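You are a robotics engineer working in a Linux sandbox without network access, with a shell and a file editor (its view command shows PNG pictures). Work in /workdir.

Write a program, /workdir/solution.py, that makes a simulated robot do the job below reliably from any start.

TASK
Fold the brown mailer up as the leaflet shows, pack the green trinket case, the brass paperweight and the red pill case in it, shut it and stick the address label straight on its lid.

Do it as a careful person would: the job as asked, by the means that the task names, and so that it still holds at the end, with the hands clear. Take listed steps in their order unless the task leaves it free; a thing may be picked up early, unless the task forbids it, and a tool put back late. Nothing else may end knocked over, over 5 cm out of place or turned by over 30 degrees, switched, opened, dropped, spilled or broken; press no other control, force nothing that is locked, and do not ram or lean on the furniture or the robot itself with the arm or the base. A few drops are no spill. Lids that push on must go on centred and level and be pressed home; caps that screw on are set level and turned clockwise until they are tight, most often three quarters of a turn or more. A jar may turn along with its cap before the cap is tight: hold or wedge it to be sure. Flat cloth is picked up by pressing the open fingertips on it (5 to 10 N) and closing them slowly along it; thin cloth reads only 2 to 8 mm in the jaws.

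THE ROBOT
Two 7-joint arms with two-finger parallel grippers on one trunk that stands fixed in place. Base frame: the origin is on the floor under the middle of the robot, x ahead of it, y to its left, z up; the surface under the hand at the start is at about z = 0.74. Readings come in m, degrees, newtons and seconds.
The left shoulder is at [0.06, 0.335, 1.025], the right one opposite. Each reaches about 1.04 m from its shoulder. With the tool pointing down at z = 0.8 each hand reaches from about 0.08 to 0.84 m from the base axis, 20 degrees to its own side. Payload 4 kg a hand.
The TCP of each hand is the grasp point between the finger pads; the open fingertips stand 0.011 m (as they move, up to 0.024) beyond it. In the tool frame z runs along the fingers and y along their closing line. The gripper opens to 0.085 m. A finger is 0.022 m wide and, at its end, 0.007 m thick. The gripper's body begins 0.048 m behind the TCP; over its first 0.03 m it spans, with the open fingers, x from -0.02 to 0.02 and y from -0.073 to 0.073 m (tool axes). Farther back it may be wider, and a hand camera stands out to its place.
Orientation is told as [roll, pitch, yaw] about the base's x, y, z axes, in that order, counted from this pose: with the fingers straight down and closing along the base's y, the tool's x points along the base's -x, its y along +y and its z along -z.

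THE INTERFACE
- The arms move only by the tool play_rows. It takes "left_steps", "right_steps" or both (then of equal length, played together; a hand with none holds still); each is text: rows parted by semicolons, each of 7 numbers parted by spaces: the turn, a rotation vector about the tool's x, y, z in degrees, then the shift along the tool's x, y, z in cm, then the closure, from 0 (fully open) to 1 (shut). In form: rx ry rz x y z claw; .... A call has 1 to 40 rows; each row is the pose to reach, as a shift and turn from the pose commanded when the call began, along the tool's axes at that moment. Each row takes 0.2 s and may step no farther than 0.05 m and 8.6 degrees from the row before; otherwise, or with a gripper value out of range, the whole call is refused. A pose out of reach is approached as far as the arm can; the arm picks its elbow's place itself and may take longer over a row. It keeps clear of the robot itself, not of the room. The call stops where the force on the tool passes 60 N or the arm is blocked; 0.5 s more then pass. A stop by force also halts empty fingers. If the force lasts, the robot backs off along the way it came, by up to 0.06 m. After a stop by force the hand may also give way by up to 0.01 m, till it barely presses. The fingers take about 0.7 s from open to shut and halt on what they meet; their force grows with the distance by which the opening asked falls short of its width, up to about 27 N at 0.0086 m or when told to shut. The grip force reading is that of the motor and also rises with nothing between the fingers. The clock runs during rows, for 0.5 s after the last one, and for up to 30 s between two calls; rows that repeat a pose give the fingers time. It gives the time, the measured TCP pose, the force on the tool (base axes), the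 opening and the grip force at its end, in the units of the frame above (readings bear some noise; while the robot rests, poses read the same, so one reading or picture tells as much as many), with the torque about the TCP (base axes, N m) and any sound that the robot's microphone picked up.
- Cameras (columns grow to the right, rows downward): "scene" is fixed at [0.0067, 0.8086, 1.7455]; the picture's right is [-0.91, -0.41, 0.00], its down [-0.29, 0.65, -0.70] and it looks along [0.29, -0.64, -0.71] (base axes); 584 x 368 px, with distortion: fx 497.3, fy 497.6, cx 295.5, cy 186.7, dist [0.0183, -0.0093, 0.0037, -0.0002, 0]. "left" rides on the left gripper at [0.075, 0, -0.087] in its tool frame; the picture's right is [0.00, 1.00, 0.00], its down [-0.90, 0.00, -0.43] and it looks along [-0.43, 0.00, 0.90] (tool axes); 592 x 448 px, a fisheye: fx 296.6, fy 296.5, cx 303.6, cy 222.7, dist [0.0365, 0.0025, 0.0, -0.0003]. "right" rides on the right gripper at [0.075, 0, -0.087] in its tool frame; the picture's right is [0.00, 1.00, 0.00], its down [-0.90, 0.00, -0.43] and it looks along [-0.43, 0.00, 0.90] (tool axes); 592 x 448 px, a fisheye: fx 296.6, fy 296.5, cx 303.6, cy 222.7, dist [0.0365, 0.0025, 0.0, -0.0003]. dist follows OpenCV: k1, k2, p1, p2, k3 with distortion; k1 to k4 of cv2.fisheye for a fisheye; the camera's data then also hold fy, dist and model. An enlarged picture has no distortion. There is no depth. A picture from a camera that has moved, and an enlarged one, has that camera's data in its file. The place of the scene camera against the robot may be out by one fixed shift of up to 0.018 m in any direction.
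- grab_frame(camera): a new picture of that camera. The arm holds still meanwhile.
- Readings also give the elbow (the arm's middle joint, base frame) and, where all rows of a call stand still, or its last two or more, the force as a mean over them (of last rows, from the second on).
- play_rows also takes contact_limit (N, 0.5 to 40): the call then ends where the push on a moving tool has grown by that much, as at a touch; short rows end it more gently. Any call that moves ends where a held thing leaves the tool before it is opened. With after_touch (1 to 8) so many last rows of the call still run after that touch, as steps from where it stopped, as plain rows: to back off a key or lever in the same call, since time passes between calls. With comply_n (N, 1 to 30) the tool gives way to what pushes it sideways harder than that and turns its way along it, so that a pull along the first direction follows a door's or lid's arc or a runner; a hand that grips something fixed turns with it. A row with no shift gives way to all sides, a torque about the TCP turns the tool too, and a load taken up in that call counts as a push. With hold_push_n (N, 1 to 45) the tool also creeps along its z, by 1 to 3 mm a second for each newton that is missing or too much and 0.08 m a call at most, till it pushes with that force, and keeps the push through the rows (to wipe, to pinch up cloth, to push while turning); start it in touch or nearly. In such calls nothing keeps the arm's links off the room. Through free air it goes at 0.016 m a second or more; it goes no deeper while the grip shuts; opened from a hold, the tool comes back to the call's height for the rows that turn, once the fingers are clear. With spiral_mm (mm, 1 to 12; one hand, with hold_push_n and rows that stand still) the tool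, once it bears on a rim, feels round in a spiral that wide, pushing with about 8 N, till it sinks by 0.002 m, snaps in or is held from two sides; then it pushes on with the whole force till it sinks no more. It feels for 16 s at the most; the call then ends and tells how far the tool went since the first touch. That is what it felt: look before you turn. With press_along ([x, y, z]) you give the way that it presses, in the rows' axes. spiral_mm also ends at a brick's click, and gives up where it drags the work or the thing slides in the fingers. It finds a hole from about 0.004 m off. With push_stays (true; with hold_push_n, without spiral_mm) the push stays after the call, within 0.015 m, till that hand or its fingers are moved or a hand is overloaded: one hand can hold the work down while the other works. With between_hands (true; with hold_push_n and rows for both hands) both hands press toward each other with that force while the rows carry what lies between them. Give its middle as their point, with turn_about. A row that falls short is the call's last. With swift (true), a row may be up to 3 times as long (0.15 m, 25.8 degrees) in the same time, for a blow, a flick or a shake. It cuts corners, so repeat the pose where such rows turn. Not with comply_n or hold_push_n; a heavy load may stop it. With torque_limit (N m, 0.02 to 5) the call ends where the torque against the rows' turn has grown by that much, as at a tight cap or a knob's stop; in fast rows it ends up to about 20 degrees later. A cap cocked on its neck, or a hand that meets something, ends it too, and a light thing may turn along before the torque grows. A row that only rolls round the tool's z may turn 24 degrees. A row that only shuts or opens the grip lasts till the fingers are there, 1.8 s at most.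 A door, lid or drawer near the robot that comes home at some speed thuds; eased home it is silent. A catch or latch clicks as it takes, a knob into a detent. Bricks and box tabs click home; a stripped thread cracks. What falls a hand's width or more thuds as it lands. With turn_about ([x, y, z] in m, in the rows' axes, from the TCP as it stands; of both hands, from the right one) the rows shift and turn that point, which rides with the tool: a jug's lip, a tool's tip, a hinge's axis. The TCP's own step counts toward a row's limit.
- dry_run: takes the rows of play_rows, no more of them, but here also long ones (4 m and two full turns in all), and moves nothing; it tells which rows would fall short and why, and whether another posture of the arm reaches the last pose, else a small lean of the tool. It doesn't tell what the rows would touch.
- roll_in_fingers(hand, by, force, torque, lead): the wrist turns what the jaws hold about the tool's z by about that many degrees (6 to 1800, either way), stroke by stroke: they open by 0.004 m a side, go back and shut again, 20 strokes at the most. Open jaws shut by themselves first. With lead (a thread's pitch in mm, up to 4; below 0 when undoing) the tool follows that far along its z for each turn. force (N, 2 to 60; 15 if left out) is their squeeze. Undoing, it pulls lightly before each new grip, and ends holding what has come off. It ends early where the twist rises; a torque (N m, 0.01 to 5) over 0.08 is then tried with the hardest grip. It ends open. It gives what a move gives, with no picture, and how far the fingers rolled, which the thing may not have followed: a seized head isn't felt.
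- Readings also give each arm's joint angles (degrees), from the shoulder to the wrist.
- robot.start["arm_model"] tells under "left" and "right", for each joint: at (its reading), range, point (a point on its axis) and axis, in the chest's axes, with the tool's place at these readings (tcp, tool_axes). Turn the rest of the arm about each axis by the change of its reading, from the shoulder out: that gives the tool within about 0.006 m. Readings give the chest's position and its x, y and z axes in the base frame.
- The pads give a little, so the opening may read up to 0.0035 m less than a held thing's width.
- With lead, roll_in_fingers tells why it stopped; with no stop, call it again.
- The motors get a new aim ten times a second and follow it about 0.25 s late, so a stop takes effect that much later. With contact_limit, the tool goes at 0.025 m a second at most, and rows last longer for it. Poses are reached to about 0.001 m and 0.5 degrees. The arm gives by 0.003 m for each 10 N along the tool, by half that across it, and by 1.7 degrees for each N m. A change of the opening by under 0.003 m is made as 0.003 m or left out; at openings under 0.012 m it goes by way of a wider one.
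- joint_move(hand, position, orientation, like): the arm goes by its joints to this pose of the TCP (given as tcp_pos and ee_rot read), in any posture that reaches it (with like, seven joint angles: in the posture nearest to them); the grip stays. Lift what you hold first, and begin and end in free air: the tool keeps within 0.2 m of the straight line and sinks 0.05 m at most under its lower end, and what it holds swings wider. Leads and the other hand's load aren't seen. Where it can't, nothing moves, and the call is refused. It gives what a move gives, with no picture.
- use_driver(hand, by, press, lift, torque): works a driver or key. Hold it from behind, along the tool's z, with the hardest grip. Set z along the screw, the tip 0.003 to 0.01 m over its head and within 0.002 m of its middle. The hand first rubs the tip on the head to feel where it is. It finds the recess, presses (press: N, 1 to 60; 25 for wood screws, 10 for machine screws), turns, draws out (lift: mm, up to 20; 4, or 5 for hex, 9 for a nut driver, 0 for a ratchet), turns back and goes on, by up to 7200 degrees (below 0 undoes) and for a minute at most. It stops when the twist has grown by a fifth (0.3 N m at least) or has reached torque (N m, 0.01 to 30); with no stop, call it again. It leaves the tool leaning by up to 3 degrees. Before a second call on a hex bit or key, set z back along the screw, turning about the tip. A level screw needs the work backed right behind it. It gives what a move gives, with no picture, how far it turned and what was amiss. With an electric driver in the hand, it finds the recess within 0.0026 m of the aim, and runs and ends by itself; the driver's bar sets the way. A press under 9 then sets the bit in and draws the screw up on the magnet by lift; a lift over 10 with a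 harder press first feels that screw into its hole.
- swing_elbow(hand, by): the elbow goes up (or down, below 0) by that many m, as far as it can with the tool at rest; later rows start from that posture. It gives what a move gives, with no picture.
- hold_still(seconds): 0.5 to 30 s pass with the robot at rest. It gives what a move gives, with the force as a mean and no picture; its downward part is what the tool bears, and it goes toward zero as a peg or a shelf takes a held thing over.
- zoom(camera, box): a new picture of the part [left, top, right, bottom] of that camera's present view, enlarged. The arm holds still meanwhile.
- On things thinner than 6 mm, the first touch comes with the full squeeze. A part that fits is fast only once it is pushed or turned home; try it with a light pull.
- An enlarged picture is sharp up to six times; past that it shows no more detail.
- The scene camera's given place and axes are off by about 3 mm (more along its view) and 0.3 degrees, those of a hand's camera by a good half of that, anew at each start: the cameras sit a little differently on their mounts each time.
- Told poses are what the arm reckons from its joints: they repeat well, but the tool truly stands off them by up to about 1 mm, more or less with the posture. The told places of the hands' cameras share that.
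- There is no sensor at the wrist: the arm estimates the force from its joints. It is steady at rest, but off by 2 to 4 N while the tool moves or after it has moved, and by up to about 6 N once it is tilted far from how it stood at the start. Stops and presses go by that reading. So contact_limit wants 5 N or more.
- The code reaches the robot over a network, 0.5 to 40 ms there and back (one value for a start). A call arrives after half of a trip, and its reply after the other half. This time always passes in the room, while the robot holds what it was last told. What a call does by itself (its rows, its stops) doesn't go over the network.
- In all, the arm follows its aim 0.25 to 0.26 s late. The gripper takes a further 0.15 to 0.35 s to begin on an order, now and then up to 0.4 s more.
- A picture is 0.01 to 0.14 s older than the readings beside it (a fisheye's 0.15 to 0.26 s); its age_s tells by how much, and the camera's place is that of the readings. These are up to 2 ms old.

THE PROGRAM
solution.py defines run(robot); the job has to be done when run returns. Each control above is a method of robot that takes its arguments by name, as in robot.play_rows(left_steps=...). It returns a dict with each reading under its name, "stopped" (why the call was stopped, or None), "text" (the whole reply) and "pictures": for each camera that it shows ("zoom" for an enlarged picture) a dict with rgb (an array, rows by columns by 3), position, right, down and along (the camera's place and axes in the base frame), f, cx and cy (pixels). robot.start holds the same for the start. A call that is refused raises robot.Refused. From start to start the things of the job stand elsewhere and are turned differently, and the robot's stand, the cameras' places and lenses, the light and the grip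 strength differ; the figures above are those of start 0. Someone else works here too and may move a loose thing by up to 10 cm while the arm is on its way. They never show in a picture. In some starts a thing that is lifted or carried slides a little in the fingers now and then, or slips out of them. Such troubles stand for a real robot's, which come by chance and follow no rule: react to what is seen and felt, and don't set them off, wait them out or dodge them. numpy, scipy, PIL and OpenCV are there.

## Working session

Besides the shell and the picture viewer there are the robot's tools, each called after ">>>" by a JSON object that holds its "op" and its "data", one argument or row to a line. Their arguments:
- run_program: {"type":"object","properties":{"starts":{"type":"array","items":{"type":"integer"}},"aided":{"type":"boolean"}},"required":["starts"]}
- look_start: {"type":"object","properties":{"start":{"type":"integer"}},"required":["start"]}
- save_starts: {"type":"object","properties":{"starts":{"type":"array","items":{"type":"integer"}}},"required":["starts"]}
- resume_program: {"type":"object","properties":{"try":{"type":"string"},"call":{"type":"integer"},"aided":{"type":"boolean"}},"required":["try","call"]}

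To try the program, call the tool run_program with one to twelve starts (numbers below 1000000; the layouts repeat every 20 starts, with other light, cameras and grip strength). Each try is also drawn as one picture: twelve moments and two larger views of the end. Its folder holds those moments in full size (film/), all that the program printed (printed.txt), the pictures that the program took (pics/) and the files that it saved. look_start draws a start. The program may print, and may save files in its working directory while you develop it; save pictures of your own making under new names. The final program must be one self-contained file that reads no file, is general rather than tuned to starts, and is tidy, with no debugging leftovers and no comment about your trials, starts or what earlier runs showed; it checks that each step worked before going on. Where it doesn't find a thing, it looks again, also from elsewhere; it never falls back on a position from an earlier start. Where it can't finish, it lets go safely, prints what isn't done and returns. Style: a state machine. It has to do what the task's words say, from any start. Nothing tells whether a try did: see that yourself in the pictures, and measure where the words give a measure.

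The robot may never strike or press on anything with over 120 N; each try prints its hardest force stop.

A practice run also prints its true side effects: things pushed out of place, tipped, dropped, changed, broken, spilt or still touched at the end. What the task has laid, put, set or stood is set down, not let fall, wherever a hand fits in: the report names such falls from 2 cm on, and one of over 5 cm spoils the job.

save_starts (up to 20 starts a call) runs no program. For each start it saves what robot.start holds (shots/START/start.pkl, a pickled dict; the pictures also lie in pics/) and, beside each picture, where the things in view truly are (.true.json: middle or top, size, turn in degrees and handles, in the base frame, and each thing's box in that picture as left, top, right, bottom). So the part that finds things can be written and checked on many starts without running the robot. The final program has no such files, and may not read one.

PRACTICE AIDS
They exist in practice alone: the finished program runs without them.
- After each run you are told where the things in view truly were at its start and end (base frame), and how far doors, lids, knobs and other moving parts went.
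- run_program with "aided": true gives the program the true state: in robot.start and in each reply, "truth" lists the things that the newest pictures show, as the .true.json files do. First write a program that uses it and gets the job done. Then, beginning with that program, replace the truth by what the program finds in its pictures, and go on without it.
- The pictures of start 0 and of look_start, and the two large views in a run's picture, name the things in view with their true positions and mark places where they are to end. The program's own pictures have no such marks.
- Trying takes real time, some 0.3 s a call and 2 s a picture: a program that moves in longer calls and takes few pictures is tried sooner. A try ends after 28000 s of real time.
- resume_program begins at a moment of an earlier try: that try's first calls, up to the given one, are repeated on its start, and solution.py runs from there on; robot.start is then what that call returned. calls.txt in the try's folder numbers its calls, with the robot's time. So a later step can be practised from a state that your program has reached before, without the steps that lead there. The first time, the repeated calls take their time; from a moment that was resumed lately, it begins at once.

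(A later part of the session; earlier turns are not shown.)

```bash
cd /workdir; sed -n 1,430p dev/job.py
```

```text
SETTING_TIME = 5.0
PALM_TILT = 42.0
WALL_MIDDLE = 99.4
POSTURE = vec(-10, 28, -45, 83, 20, 80, 143)
# For each item: where it is set down, the hand's tilt there, and how far it is then pushed sideways.
PACKING = {GREEN: ((-32, 10), 12, -22), BRASS: ((30, -14), 2, 27), RED: ((9, 21), 22, 0)}
ATTEMPTS = 4


class Trouble(Exception):
    """A step did not come off; `back_to` names an earlier state whose work has to be done again."""

    def __init__(self, text, back_to=None):
        super().__init__(text)
        self.back_to = back_to


class Job:
    def __init__(self, robot):
        self.robot, self.arms = robot, Arms(robot)
        self.lens = {(hand, k): 0.0 for hand in HANDS for k in LENS_ERRORS}
        self.mailer = self.table = self.holder = self.held = self.label_hold = self.presser = None
        self.box = Frame((470, 0, TABLE), -90)
        self.items, self.lost, self.packed, self.clicks, self.unsure = {}, {}, {}, {}, []

    # Moving

    def world_move(self, paths, speed=150.0, **options):
        halted = self.arms.go(paths, speed, **options)
        if halted:
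            raise Trouble("a move ended early (%s)" % halted)

    def move(self, paths, speed=150.0, **options):
        self.world_move({h: [self.box.pose(q) for q in (p if isinstance(p, list) else [p])] for h, p in paths.items()},
                        speed, **options)

    def world_travel(self, goals, speed=240.0, **options):
        self.world_move({h: self.arms.detour(h, goal) for h, goal in goals.items()}, speed, **options)
        for hand in goals:
            if np.linalg.norm(self.arms.lag(hand)) > 4 and np.linalg.norm(self.arms.force(hand)) < 6:
                self.arms.resync(hand)

    def travel(self, goals, speed=240.0):
        self.world_travel({h: self.box.pose(goal) for h, goal in goals.items()}, speed)

    def now(self, hand):
        return self.box.local_pose(self.arms.command[hand])

    @staticmethod
    def ready(side):
        return Pose(vec(side * 185, -25, 140), leaning(side, 25, -Y - 0.4 * side * X))

    @staticmethod
    def lookout(side):
        return Pose(vec(side * 215, -35, 215), turn(X, 18) @ leaning(side, 32, -Y - 0.45 * side * X))

    def stand_by(self, pose=None):
        self.travel({hand: (pose or self.ready)(side) for side, hand in HAND_OF.items()})

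    def withdraw(self):
        """Takes both hands up out of whatever they were doing; only the label stays in the fingers."""
        self.holder = None
        for side, hand in HAND_OF.items():
            pose, now = self.arms.command[hand], self.arms.measured(hand)
            keeps = self.label_hold and self.label_hold[0] == side
            now = now.opened(0 if keeps else min(FULL_OPEN, max(pose.opening, now.opening + 12)))
            if now.tip[2] < TABLE + 250:
                self.arms.go({hand: [now.moved(2 * Z), now.moved(2 * Z), now.back(70).moved(5 * Z)]}, 90)
        for side, hand in HAND_OF.items():
            pose = self.arms.command[hand]
            self.arms.go({hand: self.arms.detour(hand, pose.moved(max(0.0, TABLE + 270 - pose.tip[2]) * Z - 20 * side * Y))}, 160)

    def untwist(self, limit):
        """Gives an arm whose joints are far from the usual posture that posture again, high above the table."""
        for side, hand in HAND_OF.items():
            if np.abs(np.array(self.arms.reading[hand + "_joint angles"]) - POSTURE).max() > limit:
                high = Pose(vec(470, -side * 270, TABLE + 330), TOOL_DOWN, self.arms.command[hand].opening)
                if self.mailer:
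                    self.arms.go({hand: self.arms.detour(hand, Pose(high.tip, self.arms.command[hand].axes, high.opening))}, 200)
                self.arms.jump(hand, high, POSTURE)

    # Looking

    def views(self, hands=HANDS):
        self.arms.wait(0.5)
        balls = [hand_spheres(self.arms.measured(h), 1000 * np.array(self.arms.reading[h + "_elbow"])) for h in HANDS]
        spheres = [np.concatenate(v) for v in zip(*balls)]
        return [View(h, self.robot.grab_frame(camera=h)["pictures"][h], spheres, self.lens).learn_table(self.mailer) for h in hands]

    def expect(self, angles):
        """Notes where creases ought to be now; the next look tries them at every angle."""
        for creases, angle in angles.items():
            creases = creases if isinstance(creases, tuple) else (creases,)
            self.mailer.update(dict.fromkeys(creases, float(angle)))
            if creases not in self.unsure:
                self.unsure.append(creases)

    def look(self):
        """Finds the mailer again and returns how far it has moved."""
        self.seen = self.views()
        state, matched = track_mailer(self.seen, self.mailer, self.unsure)
        if matched < 0.5:
            raise Trouble("the mailer is not in sight")
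        before, self.mailer, self.box, self.unsure = self.box, state, frame_of(state), []
        return max(np.linalg.norm(self.box.origin - before.origin), 2 * abs(self.box.yaw - before.yaw))

    def watch(self, tolerance=12.0):
        if self.look() > tolerance:
            raise Trouble("the mailer has moved")

    def approach(self, goals):
        self.travel(goals)
        self.watch(20)

    def require(self, crease, least, back_to=None):
        if self.mailer[crease] < least:
            raise Trouble("the %s stands at %.0f degrees" % (crease, self.mailer[crease]), back_to)

    def look_from_above(self, x, spread, height, inward=0.0, middle=-40.0):
        self.world_travel({hand: Pose(vec(x, middle - side * spread, TABLE + height), turn(Z, -side * inward) @ TOOL_DOWN, FULL_OPEN)
                           for side, hand in HAND_OF.items()})
        return self.views()

    def survey(self):
        self.untwist(100)
        views = self.look_from_above(430, 220, 340, 10)
        blank = find_blank(views)
        if blank is None:
            views += self.look_from_above(520, 260, 330, 40)
            blank = find_blank(views)
        if blank is None:
            raise Trouble("the flat mailer is not in sight")
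        for inward in (10, 95):
            views += self.look_from_above(min(max(blank["x"] + 90, 470), 610), 185, 200, inward, blank["y"])
        errors = {name: 2.5 if name[1] in LENS_ERRORS[:3] else 0.3 for name in self.lens}
        self.lens.update(dict.fromkeys(self.lens, 0.0))
        blank, matched, _ = fit([v.learn_table(blank) for v in views], MAILER, blank, {**PLACE, **errors})
        label, edge = find_label(views[:2] + views[-2:]), find_table_edge(views)
        if matched < 0.8 or label is None:
            raise Trouble("the mailer and the label are not both in sight")
        self.mailer, self.box = blank, frame_of(blank)
        self.table = Table(200.0 if edge is None else edge, frame_of(label), find_leaflet(views, frame_of(label).point(0, 60, 0)))
        self.items = find_items(views, {}, ITEM_SIZE)

    def sight_items(self):
        """Notes the items that the right hand sees on the table, and returns them."""
        wanted = [n for n in ITEM_SIZE if n not in self.items and n not in self.packed]
        found = find_items(self.views(["right"]), {**self.lost, **self.items}, wanted)
        found = {n: p for n, p in found.items() if n not in self.packed and clearance(self.box, [INSIDE], p.origin)[0] > 0}
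        self.items.update(found)
        self.lost = {n: p for n, p in self.lost.items() if n not in found}
        return found

    def seek_item(self, name):
        """Looks for the item from more and more places, first where it was last."""
        if name in self.items:
            self.lost[name] = self.items.pop(name)
        spots = [self.lost[name].origin + shift for shift in (vec(25, 0, 130), vec(60, -70, 210))] if name in self.lost else []
        for spot in spots + [vec(x, y, TABLE + 300) for x, y in ((500, -400), (620, -250), (430, -520), (560, -560), (430, -250))]:
            self.world_travel({"right": self.roomy(oriented("right", spot, -Z, 20, 70))})
            if name in self.sight_items():
                return
        raise Trouble("the %s is not in sight" % name)

    def look_inside(self, name):
        """Looks down into the box, and notes the item as packed if it lies there."""
        self.travel({"right": Pose(vec(20, -20, 135), leaning(1, 8), 60)})
        self.look()
        place = find_inside(self.seen[1], self.box, name, {n: p for n, p in self.packed.items() if n != name})
        if place:
            self.packed[name] = place
            self.lost.pop(name, None)
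        self.travel({"right": self.ready(1).opened(60)})

    def roomy(self, pose):
        """The pose, raised where it would be too near the shoulder, the mailer or the leaflet."""
        pose = pose.moved(X * min(0.0, 690 - pose.tip[0]))
        if self.mailer["back wall"] > 30 and clearance(self.box, [(-230, -100, 230, 190)], pose.tip)[0] < 0:
            pose = pose.moved(Z * max(0.0, TABLE + 260 - pose.tip[2]))
        while np.linalg.norm(wrist_offset("right", pose)) < NEAREST_WRIST:
            pose = pose.moved(10 * X)
        return pose

    # Items

    def others(self, name):
        return {n: place for n, place in self.items.items() if n != name}

    def pick(self, name, tilts):
        """Takes the item; returns the frame that it lay in and the hand's tilt."""
        width, card = ITEM_SIZE[name][0], np.vstack(MAILER.rings(self.mailer))
        if name not in self.items:
            self.seek_item(name)
        for _ in range(4):
            aimed = self.items[name]
            frame, tilt = self.table.grip_frame(name, aimed, self.others(name), card[card[:, 2] > TABLE + 12], tilts)
            grip = frame.pose(item_grip(tilt))
            self.world_travel({"right": grip.opened(min(FULL_OPEN, width + 34)).moved(70 * Z + 12 * frame.axes[:, 1])})
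            found = self.sight_items()
            if name not in found:
                self.seek_item(name)
            elif np.linalg.norm(found[name].origin - aimed.origin) < 12:
                break
        else:
            raise Trouble("the %s keeps moving" % name)
        frame = Frame(found[name].origin, frame.yaw + (wrap(found[name].yaw - frame.yaw, 180) if name == GREEN else 0))
        grip = frame.pose(item_grip(tilt))
        self.world_move({"right": grip.opened(width + 20).moved(20 * Z)})
        self.world_move({"right": grip.opened(width + 20)}, 40, contact_limit=14)
        self.world_move({"right": [grip.opened(width - 12)] * 3})
        self.check_grip(name)
        self.held = name, frame.pose(item_grip(tilt))
        return frame, tilt

    def holds(self, name):
        return abs(self.arms.width("right") - ITEM_SIZE[name][0] + 2) < 6

    def check_grip(self, name):
        if not self.holds(name):
            raise Trouble("the %s is not in the fingers" % name)

    def set_down(self, name, pose):
        """Lowers the item to `pose`, or till it meets something, and lets go of it; returns the opened hand."""
        width = ITEM_SIZE[name][0]
        self.check_grip(name)
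        if self.arms.go({"right": pose.opened(width - 12).moved(-1 * Z)}, 40, carrying=True, contact_limit=10):
            pose = self.arms.command["right"]
        self.held = None
        self.world_move({"right": [pose.opened(width + 6)] * 2})
        return pose.opened(width + 6)

    def put_back(self):
        """Returns the item in the right hand to where it lay, or notes where it was lost."""
        (name, grip), pose = self.held, self.arms.command["right"]
        self.held, grip = None, grip.opened(pose.opening)
        self.items.pop(name, None)
        self.lost[name] = Frame((*pose.tip[:2], TABLE), 0)
        if not self.holds(name):
            return
        if clearance(self.box, [(-190, -110, 190, 110)], pose.tip)[0] < 0:
            over = pose.moved((TABLE + 82 - pose.tip[2]) * Z)
            self.world_move({"right": [over, over.moved(self.box.point(265, -25, 82) - over.tip)]}, 120, carrying=True)
        self.lost[name] = Frame((*grip.tip[:2], TABLE), 0)
        self.world_travel({"right": grip.moved(28 * Z)}, 180, carrying=True)
        self.world_move({"right": grip.moved(7 * Z)}, 100, carrying=True)
        self.set_down(name, grip)

    def clear_items(self, frames):
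        """Sets aside the items that lie where the mailer is going to be."""
        waiting = [n for n in ITEM_SIZE if n not in self.packed]
        for name in waiting:
            if name not in self.items:
                self.seek_item(name)
        for name in sorted(waiting, key=lambda n: self.items[n].origin[1]):
            if self.table.parking(self.items[name], self.others(name).values(), frames) is None:
                continue
            self.world_travel({"left": Pose(vec(480, 260, TABLE + 270), turn(Z, 15) @ TOOL_DOWN)})
            frame, tilt = self.pick(name, (0, -12, 12))
            spot = self.table.parking(frame, self.others(name).values(), frames)
            spot = frame.origin if spot is None else spot
            home = spot - SHOULDER["right"]
            place = Frame(spot, math.degrees(math.atan2(home[1], home[0])) - 115)
            held = item_grip(tilt).opened(ITEM_SIZE[name][0] - 12)
            self.world_move({"right": frame.pose(held).moved(28 * Z)}, 120, carrying=True)
            self.world_travel({"right": place.pose(held).moved(28 * Z)}, 180, carrying=True)
            self.world_move({"right": place.pose(held).moved(7 * Z)}, 100, carrying=True)
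            self.world_move({"right": self.set_down(name, place.pose(held)).moved(75 * Z)})
            self.items[name] = place

    # Holding the mailer

    def press_down(self, hand, spot, force):
        self.move({hand: spot.moved(4 * Z)}, 160)
        self.move({hand: spot.moved(-(2.5 + force / 2.1) * Z)}, 40)
        self.watch(8)

    def hold_floor(self, side):
        if self.holder != side:
            self.leave_floor()
            spot = touching(vec(side * 28, -12, CARD / 2), Z, leaning(side, 12))
            self.approach({HAND_OF[side]: spot.moved(95 * Z), HAND_OF[-side]: self.ready(-side)})
            self.press_down(HAND_OF[side], spot, 20)
            self.holder = side

    def leave_floor(self):
        if self.holder:
            side, self.holder = self.holder, None
            spot = self.now(HAND_OF[side])
            self.move({HAND_OF[side]: [Pose(vec(*spot.tip[:2], 100), spot.axes), self.ready(side)]}, 200)

    def carry_along(self, goal, poses):
        """Moves the hands as if they were fixed to the mailer while it goes to `goal`."""
        self.world_move({h: [f.pose(p) for f in between(self.box, goal, 4)[1:]] for h, p in poses.items()}, 80, spin=20)
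        self.mailer.update(x=goal.origin[0], y=goal.origin[1], yaw=goal.yaw)
        self.box = goal

    def slide_flat(self, goal):
        """Two shut fingers in opposite inner corners of the outline take the blank along between them."""
        def corners(gap, height):
            return {hand: Pose(vec(side * (163.5 + gap), side * (65 + gap), height), turn(X, 3 * side - 3) @ aim(-Z, -side * X))
                    for side, hand in HAND_OF.items()}

        self.approach(corners(5, 110))
        self.move(corners(5, 30))
        self.watch(8)
        self.move(corners(5, 0), 60)
        self.move(corners(0.8, 0), 30)
        self.carry_along(goal, corners(0.8, 0))
        self.move({h: [p, p.moved(110 * Z)] for h, p in corners(5, 2).items()})

    def slide_raised(self, goal):
        """The right hand takes the mailer along by its front wall."""
        grip = Pose(vec(28, -HALF_DEPTH, 36), aim(-Z, -X), 34)
        self.leave_floor()
        self.approach({"right": grip.moved(85 * Z), "left": self.ready(-1).moved(vec(-45, 0, 50))})
        self.move({"right": [grip, grip.opened(0), grip.opened(0)]}, 120)
        if not 0.8 < self.arms.width("right") < 6:
            raise Trouble("the front wall is not in the fingers")
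        self.carry_along(goal, {"right": grip.opened(0), "left": self.now("left")})
        self.move({"right": [grip, grip, grip.moved(85 * Z)]}, 120)

    def make_room(self, stage):
        places = [self.box]
        for later in list(STAGES)[list(STAGES).index(stage):]:
            places.append(self.table.workplace(places[-1], later))
            if places[-1] is None:
                raise Trouble("there is no room to work in")
        self.clear_items(between(self.box, places[1], 4) + places[2:])
        for _ in range(3):
            if np.linalg.norm(places[1].origin - self.box.origin) < 9 and abs(wrap(places[1].yaw - self.box.yaw)) < 3:
                return
            if self.mailer["front wall"] < 8:
                self.slide_flat(places[1])
            elif self.mailer["front wall"] > 75:
                self.slide_raised(places[1])
            else:
                return
            self.look()
        raise Trouble("the mailer does not slide")

    # Folding

    def lift_edge(self, hand, hinge, outward, length, axes, bites, angle, brace=0.0):
        """Presses an upright finger against the edge of a flat panel and carries the edge up by friction.

        `bites` tells how far the finger is sent into the edge at the start and at the end of the way.
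        """
        def at(degrees, gap, lift=0.0):
            return Pose(hinge + outward * (length * cos(degrees) + 7 + gap) + Z * ((length - 4) * sin(degrees) - 2.2 + lift), axes)

        self.move({hand: at(0, 7, 6)}, 180)
        self.move({hand: at(0, 7)}, 30)
        holder = HANDS[hand == "left"]
        held = self.now(holder)
        self.move({hand: at(0, -bites[0]), holder: held.moved(brace * outward)}, 35)
        more = np.clip(0.6 * bites[0] - self.arms.lag(hand) @ self.box.axes @ outward, 0, 4)
        self.move({hand: [at(angle * k, -np.interp(k, (0, 1), bites) - more) for k in np.linspace(0 if more > 1 else 1 / 6, 1, 6)]}, 100)
        self.move({hand: [at(0, 8, length * sin(angle) - 2), at(0, 30, 77)], holder: held}, 120)

    def set_crease(self, paths):
        """Holds a crease folded too far, since card springs back."""
        self.move(paths, 50)
        self.arms.wait(SETTING_TIME + 1)

    def front_wall(self):
        spot = Pose(vec(8, 50, CARD), leaning(-1, 12, Y))
        edge, upright = aim(-Z, -X), leaning(1, 0)
        self.travel({"left": Pose(vec(-110, 60, 150), aim(-Z, X)), "right": Pose(vec(130, -100, 150), aim(-Z, -X - Y))})
        self.approach({"left": spot.moved(80 * Z), "right": Pose(vec(22, -140, 90), edge)})
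        self.press_down("left", spot, 30)
        if self.mailer["front wall"] < 15:
            self.expect({"front wall": 24})
            self.lift_edge("right", vec(22, -HALF_DEPTH, 0), -Y, WALL, edge, (12, 10), 62, 4)
            self.watch()
            self.require("front wall", 15)

        def at(angle, radius, lean):
            foot, up, out = wall_axes(-1, angle)
            return touching(foot + 35 * X + up * radius, out, leaning(1, lean))

        carry = [Pose(vec(35, -HALF_DEPTH - WALL * cos(a) - 12, WALL * sin(a) - 14), upright) for a in (20, 35, 50, 65)]
        self.expect({"front wall": 92, "left front ear": -35, "right front ear": -35})
        self.move({"right": [Pose(vec(35, -135, 30), upright), Pose(vec(35, -130, 5), upright)] + carry
                   + [at(90, 42, 10), at(115, 46, 20), at(137, 49, 20)]}, 110)
        self.set_crease({"right": at(158, 48, 20).moved(-9 * Z)})
        self.move({"right": [at(137, 49, 20), at(110, 46, 20), at(75, 46, 20), Pose(vec(150, -110, 110), upright), self.ready(1)]}, 160)
        self.move({"left": [spot.moved(25 * Z), Pose(vec(-60, 70, 110), leaning(-1, 15, X + Y))]}, 160)
        self.travel({"left": self.ready(-1)})
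        self.look()
        self.require("front wall", 80)

    def lift_wing(self):
        """Raises the lid's right wing, which is the handle for the back wall."""
        if self.mailer["right wing"] > 20 or self.mailer["back wall"] > 15:
            return
        spot = touching(vec(-10, WING_MIDDLE - 15, CARD / 2), Z, leaning(-1, 30))
        self.approach({"left": spot.moved(75 * Z), "right": Pose(vec(175, WING_MIDDLE, 80), leaning(1, 0))})
        self.press_down("left", spot, 20)
        self.expect({"right wing": 32})
        self.lift_edge("right", vec(WING_HINGE, WING_MIDDLE, 0), X, WING_END - WING_HINGE, leaning(1, 0), (8, 4), 65)
        self.move({"left": spot.moved(90 * Z)}, 160)
        self.look()
        self.require("right wing", 18)

    def back_wall(self):
        spot = touching(vec(-83, -18, CARD / 2), Z, leaning(-1, 45))
        foot, start = wall_axes(1, 0)[0], self.mailer["back wall"]

        def holding(angle, bend, opening=0.0):
            grip = vec(WING_HINGE + 29 * cos(bend), WING_MIDDLE + 1, CARD / 2 + 29 * sin(bend))
            return Pose(grip, leaning(1, 90 - bend, Y), opening).turned(foot, X, angle)

        def rising(*angles):
            return [holding(a, 40 - 0.45 * a) for a in angles if a > start]

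        wide = holding(start, 40 - 0.45 * start, 32)
        self.approach({"left": spot.moved(80 * Z), "right": wide.back(65)})
        self.press_down("left", spot, 22)
        self.move({"right": [wide, wide.opened(0), wide.opened(0)]}, 100)
        if not 0.8 < self.arms.width("right") < 6:
            raise Trouble("the wing is not in the fingers")
        self.expect({"back wall": 86, "lid": 0, "right wing": 0, "left back ear": -25, "right back ear": -25})
        self.move({"right": rising(20, 40, 60, 80, 104)}, 110)
        clear = spot.moved(5 * Z).back(115)
        self.move({"left": [spot.moved(5 * Z), clear]}, 180)

        def at(angle, press=0.0):
            foot, up, out = wall_axes(1, angle)
```

```bash
cd /workdir; sed -n 430,861p dev/job.py
```

```text
            foot, up, out = wall_axes(1, angle)
            return touching(foot - 10 * X - 6 * Y + up * 47, out, leaning(-1, 15, Z), press)

        above = at(137).moved(vec(0, 10, 90))
        self.move({"right": rising(120, 137),
                   "left": [Pose(vec(-165, 20, 120), leaning(-1, 35, Z - Y)), Pose(vec(-150, 50, 140), leaning(-1, 25, Z))]}, 110)
        self.move({"left": [above, at(137, -6)]}, 160)
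        self.set_crease({"left": at(159).moved(-11 * Z), "right": holding(152, -28)})
        self.move({"left": [at(137, -3), above], "right": [holding(137, -22)]}, 120)
        self.move({"left": Pose(vec(-175, 40, 130), leaning(-1, 30, Z))}, 200)
        free = holding(90, -3, 20)
        self.move({"right": [holding(120, -12), holding(104, -6), holding(90, -3), free, free, free.back(45), free.back(75)],
                   "left": [Pose(vec(-175, 10, 110), leaning(-1, 35, Z - Y)), self.ready(-1)]}, 140)
        self.travel({"right": self.ready(1).moved(25 * X)})
        self.look()
        self.require("back wall", 77)

    def fold_ear(self, side, end):
        """The finger sinks all the way, so that its drag keeps the wall upright."""
        hand = HAND_OF[side]
        foot, up, out = wall_axes(end, 90)

        def at(angle, height, press=0.0):
            along = side * X * cos(angle) - out * sin(angle)
            normal = side * X * sin(angle) + out * cos(angle)
            return touching(foot + side * EAR_HINGE * X + up * height + along * 36, normal, leaning(side, 44), press)

        behind = Pose(vec(side * 124, end * 118, 30), leaning(side, 44))
        self.expect({"%s %s ear" % (hand, END_OF[end]): 86})
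        self.move({hand: [Pose(behind.tip + vec(side * 50, 0, 35), leaning(side, 40, -Y - 0.3 * side * X)), behind]}, 160)
        self.move({hand: [at(a, 28 - 0.08 * a) for a in (-10, 10, 40, 65, 90, 110, 130)] + [at(150, 14, 1.5)]}, 120)
        self.arms.wait(SETTING_TIME - 1)
        self.move({hand: [at(120, 12), at(85, 8), Pose(vec(side * 135, end * 16, 12), behind.axes),
                          Pose(vec(side * 180, end * 14, 60), behind.axes)]}, 140)

    def ears(self, side):
        names = {end: "%s %s ear" % (HAND_OF[side], name) for end, name in END_OF.items()}
        self.hold_floor(-side)
        for end in (1, -1):
            if self.mailer[names[end]] < 55:
                self.fold_ear(side, end)
        self.travel({HAND_OF[side]: self.ready(side)})
        self.look()
        for name in names.values():
            self.require(name, 55)

    def side_wall(self, side):
        hand = HAND_OF[side]
        outer, top, inner = (hand + name for name in (" outer wall", " wall top", " inner wall"))
        self.hold_floor(-side)
        again, self.arms.clicks = side in self.clicks, self.clicks.get(side, 0)
        if self.mailer[inner] < 20 and self.mailer[outer] < 15:
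            self.approach({hand: Pose(vec(side * (SIDE_END + 15), 0, 70), leaning(side, 0))})
            self.expect({inner: 40})
            self.lift_edge(hand, vec(side * (INNER_HINGE - 2), 0, 0), side * X, SIDE_END - INNER_HINGE + 2, leaning(side, 0), (5, 1), 78)
            self.look()
            self.require(inner, 18)

        def straddle(x, z, lean, opening=0.0, tilt=0.0):
            """The outer fingertip stands at x, z."""
            axes = turn(Y, side * lean) @ turn(X, tilt) @ leaning(side, 0)
            tip = vec(side * (x - cos(lean) * opening / 2), 22, z + sin(lean) * opening / 2)
            return Pose(tip, axes, opening).back(7 * sin(tilt))

        self.expect({(outer, top, inner): 90})
        self.move({hand: [straddle(242, 30, 12), straddle(236, 5, 25), straddle(205, 7, 36), straddle(190, 11, 50)]}, 90)
        self.move({hand: [straddle(180, 36, 50), straddle(162, 60, 48)]}, 80)
        self.move({hand: [straddle(178, 47, 44, 35), straddle(174, 42, 44, 42), straddle(144, 42, 45, 42),
                          straddle(122, 43, 45, 36), straddle(106, 41, 46, 31)]}, 60)
        self.move({hand: [straddle(105, 41, 34, 25, 12), straddle(104.5, 39, 20, 22, 26), straddle(105, 30, 4, 18, PALM_TILT),
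                          straddle(105.5, 20, 0, 14, PALM_TILT)]}, 40)
        axes = straddle(0, 0, 0, 0, PALM_TILT).axes
        for depth in (14, 18):
            for opening in (14, 0, 17):
                self.move({hand: [Pose(vec(side * WALL_MIDDLE, 26, 12 - depth), axes, opening)] * 2}, 30)
                self.clicks[side] = self.arms.clicks
            if self.clicks[side] >= 2:
                self.unsure = []
                self.mailer.update({n: 90.0 for n in MAILER.creases if n.startswith(hand) and "ear" in n})
                break
        free = Pose(vec(side * WALL_MIDDLE, 24, 24), axes, 24)
        over = Pose(vec(side * (WALL_MIDDLE - 2), -4, WALL + CARD + 11 * sin(PALM_TILT) + 12), axes)
        self.move({hand: [free, free, over.opened(24), over, over]}, 120)
        if self.clicks[side] >= 2:
            self.move({hand: [over.moved(-28 * Z), over]}, 40)
        self.move({hand: [over.moved(20 * Z), self.ready(side)]}, 120)
        self.look()
        if self.clicks[side] < 2 and not again:
            raise Trouble("the %s wall's tabs have not clicked home" % hand)
        self.require(outer, 80)

    # Packing

    def astray(self, name):
        """The way from where a packed item lies to its place, or None if it lies near enough."""
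        (x, y), _, push = PACKING[name]
        way = vec(x + push, y, 0) - self.packed[name].origin
        return way if np.linalg.norm(way) > 12 else None

    def pack(self, name):
        if name not in self.packed:
            self.put_in(name)
        for _ in range(3):
            if self.astray(name) is not None:
                self.draw_to_place(name)

    def draw_to_place(self, name):
        """A fingertip on its top draws an item away from the walls, where the wings and the flap have to pass."""
        def finger(point, height):
            tilt = np.clip((point[1] + 25) / 1.75, 2, 26)
            return Pose(point + vec(0, 11 * cos(tilt), 11 * sin(tilt) + height), item_grip(tilt).axes)

        start, top = self.packed[name].origin, CARD + ITEM_HEIGHT
        goal = start + self.astray(name) * (1, 1, 0)
        self.travel({"right": finger(start, 110)})
        self.move({"right": finger(start, top + 24)})
        self.arms.go({"right": self.box.pose(finger(start, top - 5))}, 40, contact_limit=7)
        height = self.now("right").tip[2] - finger(start, 0).tip[2] - 2
        self.move({"right": [finger(start, height), finger(goal, height), finger(goal, height)]}, 40)
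        self.move({"right": finger(goal, 110)})
        self.look_inside(name)

    def put_in(self, name):
        (x, y), tilt, push = PACKING[name]
        width = ITEM_SIZE[name][0]
        in_order = all(self.astray(n) is None for n in self.packed)
        self.leave_floor()
        self.travel({"left": self.ready(-1).moved(vec(-20, 0, 20))})
        frame, tilt = self.pick(name, (tilt,))
        held = item_grip(tilt).opened(width - 12)
        self.world_move({"right": frame.pose(held).moved(28 * Z)}, 120, carrying=True)
        self.world_travel({"right": self.box.pose(held.moved(vec(265, -25, 28)))}, 180, carrying=True)
        self.look()
        self.check_grip(name)
        way = (215, -25, 72), (x + 25, -12, 72), (x, y, 55), (x, y, CARD + (10 if in_order else ITEM_HEIGHT + 10))
        self.move({"right": [held.moved(vec(*p)) for p in way]}, 150, carrying=True)
        free = self.box.local_pose(self.set_down(name, self.box.pose(held.moved(vec(x, y, CARD)))))
        self.items.pop(name)
        self.lost[name] = Frame(self.box.point(x, y, 0), 0)
        if push and in_order:
            behind = held.moved(vec(x - np.sign(push) * (width / 2 + 15), y, CARD)).opened(0)
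            self.move({"right": [free.moved(22 * Z)] + [behind.moved(22 * Z)] * 3 + [behind, behind.moved((np.sign(push) * 6 + push) * X), behind]}, 90)
            free = behind
        self.move({"right": [free.back(30), free.back(30).moved(vec(0, -15, 60))]}, 160)
        self.look_inside(name)
        if name not in self.packed:
            raise Trouble("the %s is not to be seen in the box" % name)

    # Shutting

    def lid_lean(self):
        return self.mailer["back wall"] + self.mailer["lid"] - 90

    def wing(self, side):
        hand, holder = HAND_OF[side], HAND_OF[-side]
        if self.mailer[hand + " wing"] > 92:
            return
        grip = Pose(vec(-side * WALL_MIDDLE, -24, 38), turn(X, 20) @ leaning(-side, 0), 32)
        hinge, lean = vec(side * WING_HINGE, HALF_DEPTH + 3, 106), max(0.0, self.lid_lean())

        def at(angle, radius=38.0, shift=(0, 0, 0)):
            along = side * X * cos(angle) - Y * sin(angle)
            normal = side * X * sin(angle) + Y * cos(angle)
            point = vec(0, HALF_DEPTH, WALL) + turn(X, lean) @ (hinge + along * radius - Y * 9 * cos(angle) - vec(0, HALF_DEPTH, WALL))
            return touching(point, turn(X, lean) @ normal, leaning(side, 58)).moved(shift)

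        self.approach({holder: grip.back(60), hand: self.ready(side).moved(side * 25 * X)})
        self.move({holder: grip}, 160)
        self.move({holder: [grip.opened(0)] * 3 + [grip.opened(0).moved(-4 * Z)]}, 40)
        self.watch()
        self.expect({hand + " wing": 96})
        self.move({hand: [at(0, 38, shift) for shift in ((side * 55, -13, 25), (side * 45, 32, 20), (0, 32, 0))]}, 180)
        self.move({hand: [at(a) for a in (0, 25, 50, 75, 100, 125, 145, 163)]}, 110)
        self.arms.wait(SETTING_TIME)
        self.move({hand: [at(140), at(105), at(85, 46), at(85, 72), self.lookout(side)]}, 140)
        grip = self.now(holder).opened(26)
        self.move({holder: [grip, grip, grip.back(55), self.lookout(-side)]}, 160)
        self.look()
        self.require(hand + " wing", 85)

    def shut_lid(self):
        """The right hand lays two fingertips on the right wall's top, just clear of the lid, while the left one works."""
        rim = Pose(vec(97, -8, WALL + CARD + 11), leaning(1, 84, Z), 56)
        for hand in HANDS:
            self.require(hand + " wing", 85, "fold the right wing")
        self.approach({"right": rim.moved(vec(20, 0, 40)), "left": self.lookout(-1)})
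        self.press_down("right", rim, 16)
        if self.mailer["flap"] < 50:
            self.bend_flap()
        self.tuck_flap()
        self.move({"right": rim.moved(vec(20, 0, 40))}, 160)

    def check_closing(self):
        if self.arms.lag("right")[2] < 3:
            raise Trouble("the hold on the box has slipped")
        if np.linalg.norm(self.arms.force("left")) > 17:
            raise Trouble("something blocks the lid")

    def bend_flap(self):
        def holding(lid, flap, opening=0.0):
            crease, _, along = lid_axes(lid, flap)
            return Pose(crease + 20 * along - 40 * X, aim(-along, X), opening)

        bent = self.mailer["flap"]
        wide = holding(self.lid_lean(), bent, 50)
        self.travel({"left": Pose(vec(-150, 10, 250), leaning(-1, 10, X - Y), 50)})
        self.move({"left": [wide.back(42), wide]}, 180)
        self.move({"left": [wide.opened(0)] * 3})
        if not 0.8 < self.arms.width("left") < 6:
            raise Trouble("the flap is not in the fingers")
        self.expect({"flap": 64})
        self.move({"left": [holding(-2 - 0.2 * b, b) for b in (20, 40, 60, 80, 100, 114) if b > bent]}, 120)
        self.arms.wait(SETTING_TIME)
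        free = holding(8, 72, 30)
        self.move({"left": [holding(-10, 95), holding(8, 72), free, free, free.back(50)]}, 120)

    def tuck_flap(self):
        """One fingertip brings the lid down while the other keeps the flap bent in behind the front wall."""
        def on_lid(lid, inset, tilt, opening, press=0.0):
            crease, up, _ = lid_axes(lid, 0)
            line = vec(0, cos(tilt), sin(tilt))
            rear = crease - inset * up + (CARD / 2 - press) * vec(0, cos(lid), sin(lid)) - 20 * X
            return Pose(rear - line * opening / 2, aim(np.cross(line, X), X), opening)

        def cornering(lid, flap, radius, tilt):
            rise = CARD / 2 - (CARD / 2 * cos(flap) - radius * sin(flap))
            run = radius * cos(flap) + CARD / 2 * sin(flap)
            opening = rise / cos(lid - tilt)
            return on_lid(lid, opening * sin(lid - tilt) - run, tilt, opening, 2)

        lean = np.clip(self.lid_lean() - 6, -6, 40)
        first = on_lid(lean, 18, 0, 82)
        self.travel({"left": Pose(vec(-20, -30, 235), aim(-Z + 0.5 * Y, X), 60)})
        self.move({"left": [first.moved(65 * Z), first]}, 140)
        self.check_closing()
        self.expect({"lid": 80, "flap": 97})
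        self.move({"left": [on_lid(*step) for step in ((15, 18, 0, 78), (30, 17, 0, 76), (45, 15, 0, 72), (49, 14, 0, 55)) if step[0] > lean]}, 90)
        for step in ((51, 80, 40, 7), (54, 95, 40, 15), (59, 109, 40, 22), (65, 110, 37, 24), (72, 106, 26, 24)):
            self.check_closing()
            self.move({"left": cornering(*step)}, 50)
        last = on_lid(84, 23, 36, 60, 2)
        self.move({"left": [on_lid(73, 30, 22, 56, 2), on_lid(78, 26, 34, 56, 2), last]}, 50)
        self.move({"left": [last.back(45), last.back(60).moved(70 * Z), last.back(60).moved(vec(-90, 0, 80))]}, 140)

    def press_lid(self):
        spot = Pose(vec(0, -38, LID_TOP), leaning(1, 0))
        self.stand_by()
        self.look()
        self.require("lid", 68, "tuck the flap in")
        self.move({"right": [spot.moved(60 * Z), spot.moved(18 * Z)]}, 200)
        self.move({"right": spot.moved(-7 * Z)}, 30)
        gap = self.arms.measured("right").tip[2] - TABLE - LID_TOP
        self.expect({"lid": 91, "flap": 89})
        self.move({"right": [spot.moved(40 * Z), self.ready(1)]}, 160)
        self.look()
        if gap > 3:
            raise Trouble("the lid stays %.0f mm open" % gap)
        self.require("lid", 84)

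    # The label

    def label_way(self):
        """Which hand takes the label, at what swing and dip, so that it clears the box and its wrist has room all the way."""
        def merit(way):
            side, swing, dip = way
            hand, grip = HAND_OF[side], self.table.label.pose(label_grip(*way).moved(LABEL_HEIGHT * Z))
            laying = self.box.pose(label_laid(label_grip(side, swing), label_slopes(swing)[1]))
            wrists = [np.linalg.norm(wrist_offset(hand, p)) for p in (grip, grip.back(30).moved(75 * Z), laying)]
            room = min(*wrists, 1000 - max(wrists), np.linalg.norm(wrist_offset(HAND_OF[-side], grip)[:2]), 285)
            centres, radii = hand_spheres(grip.back(20), grip.back(WRIST_LENGTH).tip)
            gaps = np.maximum(0, (clearance(self.box, [OUTSIDE], centres), centres[:, 2] - TABLE - LID_TOP))
            return room - 0.4 * abs(swing - 45) - dip - 5 * (side > 0) - 3 * max(0, 15 - (np.hypot(*gaps) - radii).min())

        return max([(side, swing, dip) for side in HAND_OF for swing in (30, 40, 50, 60, 70) for dip in (8, 14, 20)], key=merit)

    def watch_label(self, views):
        """Finds the label on its dispenser again and returns how far it has moved, or None."""
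        place = self.table.label.origin
        label = find_label(views, place[:2] - 170, place[:2] + 170)
        if label is None:
            return None
        self.table.label = frame_of(label)
        return np.linalg.norm(self.table.label.origin - place)

    def held_label(self, views):
        """The hand's pose in the frame of the label that it holds, as the other hand sees it, or None."""
        side, swing = self.label_hold
        grip, hand = label_grip(side, swing), self.arms.measured(HAND_OF[side])
        axes = hand.axes @ grip.axes.T
        guess = {"plane": (axes, hand.tip - axes @ grip.tip), **dict.fromkeys({**PLACE, **SAG}, 0.0)}
        label, matched, _ = fit([v for v in views if v.hand != HAND_OF[side]], LABEL, guess, {**PLACE, **SAG}, (20, 12, 6, 4, 4))
        if matched < 0.6:
            return None
        return Frame((label["x"], label["y"], 0), label["yaw"]).local_pose(grip).turned(0 * X, Y, -label["roll"])

    def take_label(self):
        if self.label_hold:
            return
        side, swing, dip = self.label_way()
        hand, helper = HAND_OF[side], HAND_OF[-side]
        grip = label_grip(side, swing, dip).moved(LABEL_HEIGHT * Z)
        wide, backward = grip.opened(20 + 0.75 * dip), -label_grip(side, swing).axes[:, 2] + 0.1 * Z
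        home = (SHOULDER[helper] - self.table.label.origin) * (1, 1, 0)
        distance = np.linalg.norm(home)
        spot = self.table.label.origin + unit(home) * np.clip(distance - 450, -60, max(40, distance - 790)) + 235 * Z
        watch = oriented(helper, spot, -Z - unit(home) * np.clip((distance - 450) / 600, -0.1, 0.5), 25, FULL_OPEN)
        self.world_travel({helper: watch, hand: self.table.label.pose(wide.moved(40 * backward + 100 * Z))})
        if self.watch_label(self.views([helper])) is None:
            raise Trouble("the label is not in sight")
        self.world_move({hand: [self.table.label.pose(wide.moved(40 * backward + h * Z)) for h in (30, 0)]})
        if (self.watch_label(self.views([helper])) or 0) > 10:
            raise Trouble("the label has moved")
        label, rear = self.table.label, vec(0, LABEL_LENGTH / 2, LABEL_HEIGHT)
        self.world_move({hand: [label.pose(p) for p in (wide.moved(25 * backward), wide, grip, grip)]}, 100)
        self.label_hold, peeled = (side, swing), grip.turned(rear, X, -15)
        self.world_move({hand: [label.pose(p) for p in (peeled, peeled.moved(vec(0, -8, 25)))]}, 30)
        self.world_move({hand: label.pose(peeled.moved(vec(0, -20, 75)))}, 100)
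        views = self.views([helper])
        if self.held_label(views) is None and self.watch_label(views) is not None:
            self.label_hold = None
            raise Trouble("the label has stayed on its dispenser")

    def stick_label(self):
        if not self.label_hold:
            return
        side, swing = self.label_hold
        hand, helper = HAND_OF[side], HAND_OF[-side]
        grip, (slope, steep) = label_grip(side, swing), label_slopes(swing)

        def finger(x, y, z):
            return Pose(LABEL_SPOT + vec(-side * x, y, z), leaning(-side, 15))

        self.travel({hand: label_sloping(grip, slope, 50), helper: finger(70, 35, 135)}, 170)
        self.look()
        self.move({hand: label_sloping(grip, slope, 14)}, 100)
        self.look()
        grip = self.held_label(self.seen) or grip
        laid = label_laid(grip, steep)
        self.move({hand: [label_sloping(grip, slope, 12), label_sloping(grip, slope, 0), laid]}, 30)
        self.move({helper: [finger(2, 42, 55), finger(2, 33, 9)]}, 140)
        self.move({helper: finger(2, 33, -7)}, 30)
        self.label_hold, self.presser = None, -side
        self.move({hand: [laid.opened(12)] * 3 + [laid.opened(12).back(35)]}, 30)
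        self.travel({hand: Pose(vec(side * 170, -50, 190), leaning(side, 30, Y))})
        self.move({helper: finger(2, 33, 60)}, 120)

    def press_label(self):
        """Dabs the label down all over, with a look in between, as the box may creep meanwhile."""
        side, hand = self.presser, HAND_OF[self.presser]
        above = Pose(LABEL_SPOT + vec(side * 50, 10, 130), leaning(side, 15))

        def finger(x, y, z):
            return Pose(LABEL_SPOT + vec(x, y, z), leaning(side, 0))

        for rows in ((32, 11), (-11, -32)):
            self.travel({hand: above})
            self.look()
            dabs = [(x * way, y) for way, y in zip((1, -1), rows) for x in (-24, -8, 8, 24)]
            way = [finger(x, y, z) for x, y in dabs for z in (7, 7, -7, -7, 7)]
            self.move({hand: [finger(*dabs[0], 25), *way, finger(*dabs[-1], 25)]}, 120)
        self.travel({hand: above})

    def check_result(self):
        self.look()
        self.require("lid", 80, "press the lid home")
        guess = LABEL.lying(*self.box.point(LABEL_SPOT)[:2], self.box.yaw, LID_TOP)
        label, matched, _ = fit(self.seen, LABEL, guess, PLACE, (12, 8, 5, 4))
        if matched < 0.5:
            raise Trouble("the label is not on the lid", "take the label")
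        print("The mailer is packed and shut; the label lies %.1f degrees askew." % (label["yaw"] - self.box.yaw))

    # After a step has failed

    def recover(self, stage):
        if self.held:
            self.put_back()
        self.withdraw()
        self.untwist(75)
        if self.mailer is None:
            return
        if self.mailer["right wing"] > 60:
            self.unsure += [(n,) for n in ("flap", "left wing", "right wing") if (n,) not in self.unsure]
        try:
            if not self.label_hold:
                self.stand_by(self.lookout)
            self.look()
        except Trouble:
            self.look_from_above(430, 220, 340, 10, self.box.origin[1])
            self.look()
        for name, place in list(self.lost.items()):
            if 1 in self.clicks and clearance(self.box, [INSIDE], place.origin)[0] < 80:
                self.look_inside(name)
        if stage:
            self.make_room(stage)

    def give_up(self):
        if self.held:
            self.put_back()
        if self.label_hold:
            side, swing = self.label_hold
            low = label_grip(side, swing, 25).moved(LABEL_SPOT + 22 * Z)
            self.withdraw()
            self.travel({HAND_OF[side]: low.moved(60 * Z)})
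            self.move({HAND_OF[side]: low}, 60)
            self.label_hold = None
        self.withdraw()


# Each state: its action and arguments, the stage whose work place it needs, and the next state.
STATES = {
    "find the things": (Job.survey, (), None, "lay the blank out"),
    "lay the blank out": (Job.make_room, ("flat",), None, "raise the front wall"),
    "raise the front wall": (Job.front_wall, (), "flat", "lift a wing"),
    "lift a wing": (Job.lift_wing, (), "flat", "raise the back wall"),
    "raise the back wall": (Job.back_wall, (), "flat", "make room on the left"),
    "make room on the left": (Job.make_room, ("left side",), None, "fold the right ears in"),
    "fold the right ears in": (Job.ears, (1,), "left side", "fold the left ears in"),
    "fold the left ears in": (Job.ears, (-1,), "left side", "lock the left wall"),
    "lock the left wall": (Job.side_wall, (-1,), "left side", "make room on the right"),
    "make room on the right": (Job.make_room, ("right side",), None, "lock the right wall"),
    "lock the right wall": (Job.side_wall, (1,), "right side", "pack the trinket case"),
    "pack the trinket case": (Job.pack, (GREEN,), "right side", "pack the paperweight"),
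    "pack the paperweight": (Job.pack, (BRASS,), "right side", "pack the pill case"),
    "pack the pill case": (Job.pack, (RED,), "right side", "fold the right wing"),
    "fold the right wing": (Job.wing, (1,), "right side", "fold the left wing"),
    "fold the left wing": (Job.wing, (-1,), "right side", "tuck the flap in"),
    "tuck the flap in": (Job.shut_lid, (), None, "press the lid home"),
    "press the lid home": (Job.press_lid, (), None, "take the label"),
    "take the label": (Job.take_label, (), None, "stick the label on"),
    "stick the label on": (Job.stick_label, (), None, "press the label down"),
    "press the label down": (Job.press_label, (), None, "check the result"),
    "check the result": (Job.check_result, (), None, "done")}
```

```bash
cd /workdir; cat dev/plan.py dev/main.py; cat dev/F; cat dev/ed.py; cat dev/build.py
```

```text
# Rectangles (left, front, right, back) in the mailer's frame. For each stage of the folding: what the card covers,
# what card and hands sweep below the height of the dispenser, and the place that suits both arms best.
STAGES = {
    "flat": ([(-228, -60, 228, 60), (-153, -115, 153, 115), (-141, 115, 141, 218), (-88, 218, 88, 276)],
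             [(-250, -120, 250, 70), (-165, 60, 165, 230), (-100, 200, 285, 285)], (470, -60)),
    "left side": ([(-228, -60, 228, 60), (-153, -115, 153, 115)], [(-368, -95, 300, 85), (-290, -240, 290, 175)], (515, -90)),
    "right side": ([(-110, -62, 228, 62)], [(-165, -180, 360, 175)], (520, -70))}
ITEM_ROOM = [(-260, -150, 250, 125), (100, -15, 305, 60), (-150, 100, 225, 280)]


def between(start, goal, count):
    turned = wrap(goal.yaw - start.yaw)
    return [Frame(start.origin + k * (goal.origin - start.origin), start.yaw + k * turned) for k in np.linspace(0, 1, count)]


class Table:
    """What stands round the work and must be left as it is."""

    def __init__(self, edge, label, leaflet):
        self.edge, self.label, self.leaflet = edge, label, leaflet

    def dispenser(self, with_label):
        """Points round the dispenser's foot, and round the label that juts out over it."""
        front = -LABEL_LENGTH / 2 if with_label else 10
        return np.array([self.label.point(x, y, 0) for x in (-42, 0, 42) for y in np.linspace(front, 138, 6)])

    def workplace(self, start, stage):
        """Where to slide the mailer so that both arms reach it and nothing stands in their way."""
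        area, room, (best_x, best_y) = STAGES[stage]
        leaflet = self.leaflet[self.leaflet[:, 0] < self.leaflet[:, 0].min(initial=np.inf) + 70][::3]
        foot, tall = np.vstack([self.dispenser(False), leaflet]), np.vstack([self.dispenser(True), leaflet])
        had = min(12.0, clearance(start, area, foot).min())

        def cost(place):
            x, y = place.origin[:2]
            over = place.point(15, -HALF_DEPTH - WALL, 0)[0] - self.edge
            if over < -25 or (stage == "flat" and -8 < over < 28):
                return np.inf
            reach = np.linalg.norm((place.point(28, 0, 0) - SHOULDER["left"])[:2])
            return (0.5 * abs(x - best_x) + 5 * max(0, best_x - 25 - x) + 0.3 * abs(y - best_y) + 5 * max(0, reach - 690)
                    + (max(0, best_y - 35 - y) if stage == "right side" else 0) + abs(place.yaw + 87) ** 2 / 3
                    + 6 * max(0, -clearance(place, room, tall).min()) + (0 if place is start else 20))

        places = [Frame((x, y, TABLE), yaw) for yaw in (-94, -87, -80) for y in range(-280, 41, 10) for x in range(400, 561, 10)]
        for place in sorted([start] + places, key=cost):
            if cost(place) < np.inf and all(clearance(f, area, foot).min() >= had - 3 for f in between(start, place, 8)):
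                return place
        return None

    def parking(self, item, others, frames):
        """The nearest spot at which the item is clear of the mailer in all the frames, or None if it is clear already."""
        def gap(points):
            return np.min([clearance(f, ITEM_ROOM, points) for f in frames], 0)

        if gap(item.origin)[0] > 42:
            return None
        spots = Map((max(self.edge + 70, 340), -670), (680, -200), 10).points.reshape(-1, 3)
        reach = np.linalg.norm((spots - SHOULDER["right"])[:, :2], axis=1)
        cost = np.linalg.norm(spots - item.origin, axis=1) + 20 * np.maximum(0, 55 - gap(spots))
        cost += 5 * np.maximum(0, np.abs(reach - 520) - 110)
        for points, distance in ((np.reshape([o.origin for o in others], (-1, 3)), 110), (self.leaflet, 130)):
            nearest = np.linalg.norm(spots[:, None] - points, axis=2).min(1, initial=np.inf)
            cost += 20 * np.maximum(0, distance - nearest)
        return spots[cost.argmin()]

    def grip_frame(self, name, item, others, card, tilts):
        """The way round to take an item with the right hand: a frame whose x is the closing line, and the hand's tilt."""
        reach = ITEM_SIZE[name][0] / 2 + 23
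        options = []
        for yaw in item.yaw + np.arange(0, 360, 180 if name == GREEN else 10):
            for tilt in tilts:
                frame = Frame(item.origin, yaw)
                pose = frame.pose(item_grip(tilt))
                inward, wrist = inwardness("right", pose), np.linalg.norm(wrist_offset("right", pose))
                cost = 0.2 * abs(inward - 25) + 3 * max(0, -inward) + abs(tilt - tilts[0]) + 3 * max(0, 275 - wrist, wrist - 715)
                for other, place in others.items():
                    rim = place.origin + ITEM_BODY[other].points @ place.axes.T
                    cost += 6 * max(0, 6 - clearance(frame, [(-reach, -12, reach, 12)], rim).min())
                cost += 2 * max(0, 10 - clearance(frame, [(-60, -70, 60, 20)], self.leaflet).min(initial=10))
                centres, radii = hand_spheres(pose.opened(2 * reach - 26), pose.back(WRIST_LENGTH).tip)
                cost += 4 * (radii - np.linalg.norm(card[:, None] - centres, axis=2)).max(initial=0)
                options.append((cost, len(options), frame, tilt))
        return min(options)[2:]


def leaning(side, lean, camera=-Y):
    """Axes of a hand that leans out to its side by `lean`."""
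    return aim(-vec(side * sin(lean), 0, cos(lean)), camera)


def item_grip(tilt):
    return Pose(vec(0, 4 * sin(tilt), 3 + 10 * abs(sin(tilt))), turn(X, tilt) @ leaning(1, 0))


def label_grip(side, swing, dip=0.0):
    """The hand that pinches a front corner of the label, pointing inward by `swing` and down by `dip`."""
    heading = vec(-side * sin(swing), cos(swing), 0)
    corner = vec(side * LABEL_WIDTH / 2, -LABEL_LENGTH / 2, 0)
    return Pose(corner + 19 * unit(vec(-side, 1, 0)), aim(heading * cos(dip) - Z * sin(dip), -side * np.cross(heading, Z)))


def label_sloping(grip, slope, height):
    """The hand that holds the label straight, with its rear edge at `height` over its spot on the lid."""
    return grip.turned(vec(0, LABEL_LENGTH / 2, 0), X, -slope).moved(LABEL_SPOT + height * Z)


def label_laid(grip, slope):
    """The hand that holds the label curved, so that its rear part lies flat on its spot."""
    flat, pinched = 21.0, 9.0
    radius = (LABEL_LENGTH / 2 - grip.tip[1] - flat - pinched) / math.radians(slope)
    tip = vec(grip.tip[0], LABEL_LENGTH / 2 - flat - radius * sin(slope) - pinched * cos(slope), radius * (1 - cos(slope)) + pinched * sin(slope))
    return Pose(LABEL_SPOT + tip, turn(X, -slope) @ grip.axes)


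def label_slopes(swing):
    """The hand's slope at the first touch and when the label is laid; the more it is swung, the nearer its knuckle is to the lid."""
    return max(30.0, 1.3 * swing - 45), max(32.0, 1.3 * swing - 30)


def touching(point, normal, axes, press=0.0):
    """The shut hand whose tip touches the card at `point`, from the side that `normal` points to."""
    half = 11 * abs(normal @ axes[:, 0]) + 7 * abs(normal @ axes[:, 1])
    return Pose(point + normal * (half + CARD / 2 - press), axes)


def wall_axes(end, angle):
    """Foot, up direction and outer normal of the front (end -1) or back (end 1) wall, folded by `angle`."""
    return (vec(0, end * HALF_DEPTH, CARD / 2), vec(0, end * cos(angle), sin(angle)),
            vec(0, end * sin(angle), -cos(angle)))


def lid_axes(lid, flap):
    """The flap's crease and the directions of lid and flap, for a lid that leans forward by `lid` from upright."""
    along = vec(0, -sin(lid), cos(lid))
    return vec(0, HALF_DEPTH + 2, WALL + CARD / 2) + LID_LENGTH * along, along, vec(0, -sin(lid + flap), cos(lid + flap))


def run(robot):
    job, state, upset, failures = Job(robot), "find the things", False, dict.fromkeys(STATES, 0)
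    while state != "done":
        action, arguments, stage, following = STATES[state]
        try:
            if upset:
                job.recover(stage)
            action(job, *arguments)
            state, upset = following, False
        except (Trouble, robot.Refused) as trouble:
            print("Could not %s: %s." % (state, trouble))
            failures[state] += 1
            if failures[state] == ATTEMPTS:
                break
            state, upset = getattr(trouble, "back_to", None) or state, True
    else:
        return
    try:
        job.give_up()
    except (Trouble, robot.Refused) as trouble:
        print("Could not take the hands clear: %s." % trouble)
    print("Not done: %s." % "; ".join(list(STATES)[list(STATES).index(state):]))
#!/bin/bash
cd /workdir; (python3 dev/fake.py 0 1 2 3 4 5 6 7 8 9 > /tmp/f1.txt 2>&1 &  python3 dev/fake.py 10 11 12 13 14 15 16 17 18 19 > /tmp/f2.txt 2>&1; wait); cat /tmp/f1.txt /tmp/f2.txt | sed 's/2front_.hh=8. //' | cut -c1-300
import re
def sub(path, old, new, count=1):
    s = open(path).read(); assert s.count(old) >= 1, (path, old[:60]); assert count != 1 or s.count(old) == 1, ('many', old[:60])
    open(path, 'w').write(s.replace(old, new))
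def between(path, start, end, new):
    s = open(path).read(); a = s.index(start); b = s.index(end, a) if end else len(s)
    open(path, 'w').write(s[:a] + new + s[b:])
J, V, P, S, M, H = ('/workdir/dev/%s.py' % n for n in ('job', 'vision', 'plan', 'shapes', 'motion', 'hooks'))
"""build.py [last=N] [from=RUN:STEP] [guide=1]"""
import sys, pickle, glob
o = dict(a.split('=') for a in sys.argv[1:])
res = None
if 'from' in o:
    r, st = o['from'].split(':'); d = sorted(glob.glob("/workdir/runs/%s*" % r))[0]
    res = pickle.load(open('%s/state_%s.pkl' % (d, st), 'rb'))
    print('resume', d.split('/')[-1], 'call', res['n'])
src = ''.join(open('/workdir/dev/%s.py' % n).read() for n in ('motion', 'shapes', 'vision', 'plan', 'job', 'dbg', 'hooks'))
open('/workdir/solution.py', 'w').write(src + '\nFAULTS = %s\nRESUME = %r\nLAST_STEP = %d\nGUIDE = %d\n' % (o.get('faults', '{}'), res, int(o.get('last', 99)), int(o.get('guide', 0))))
```

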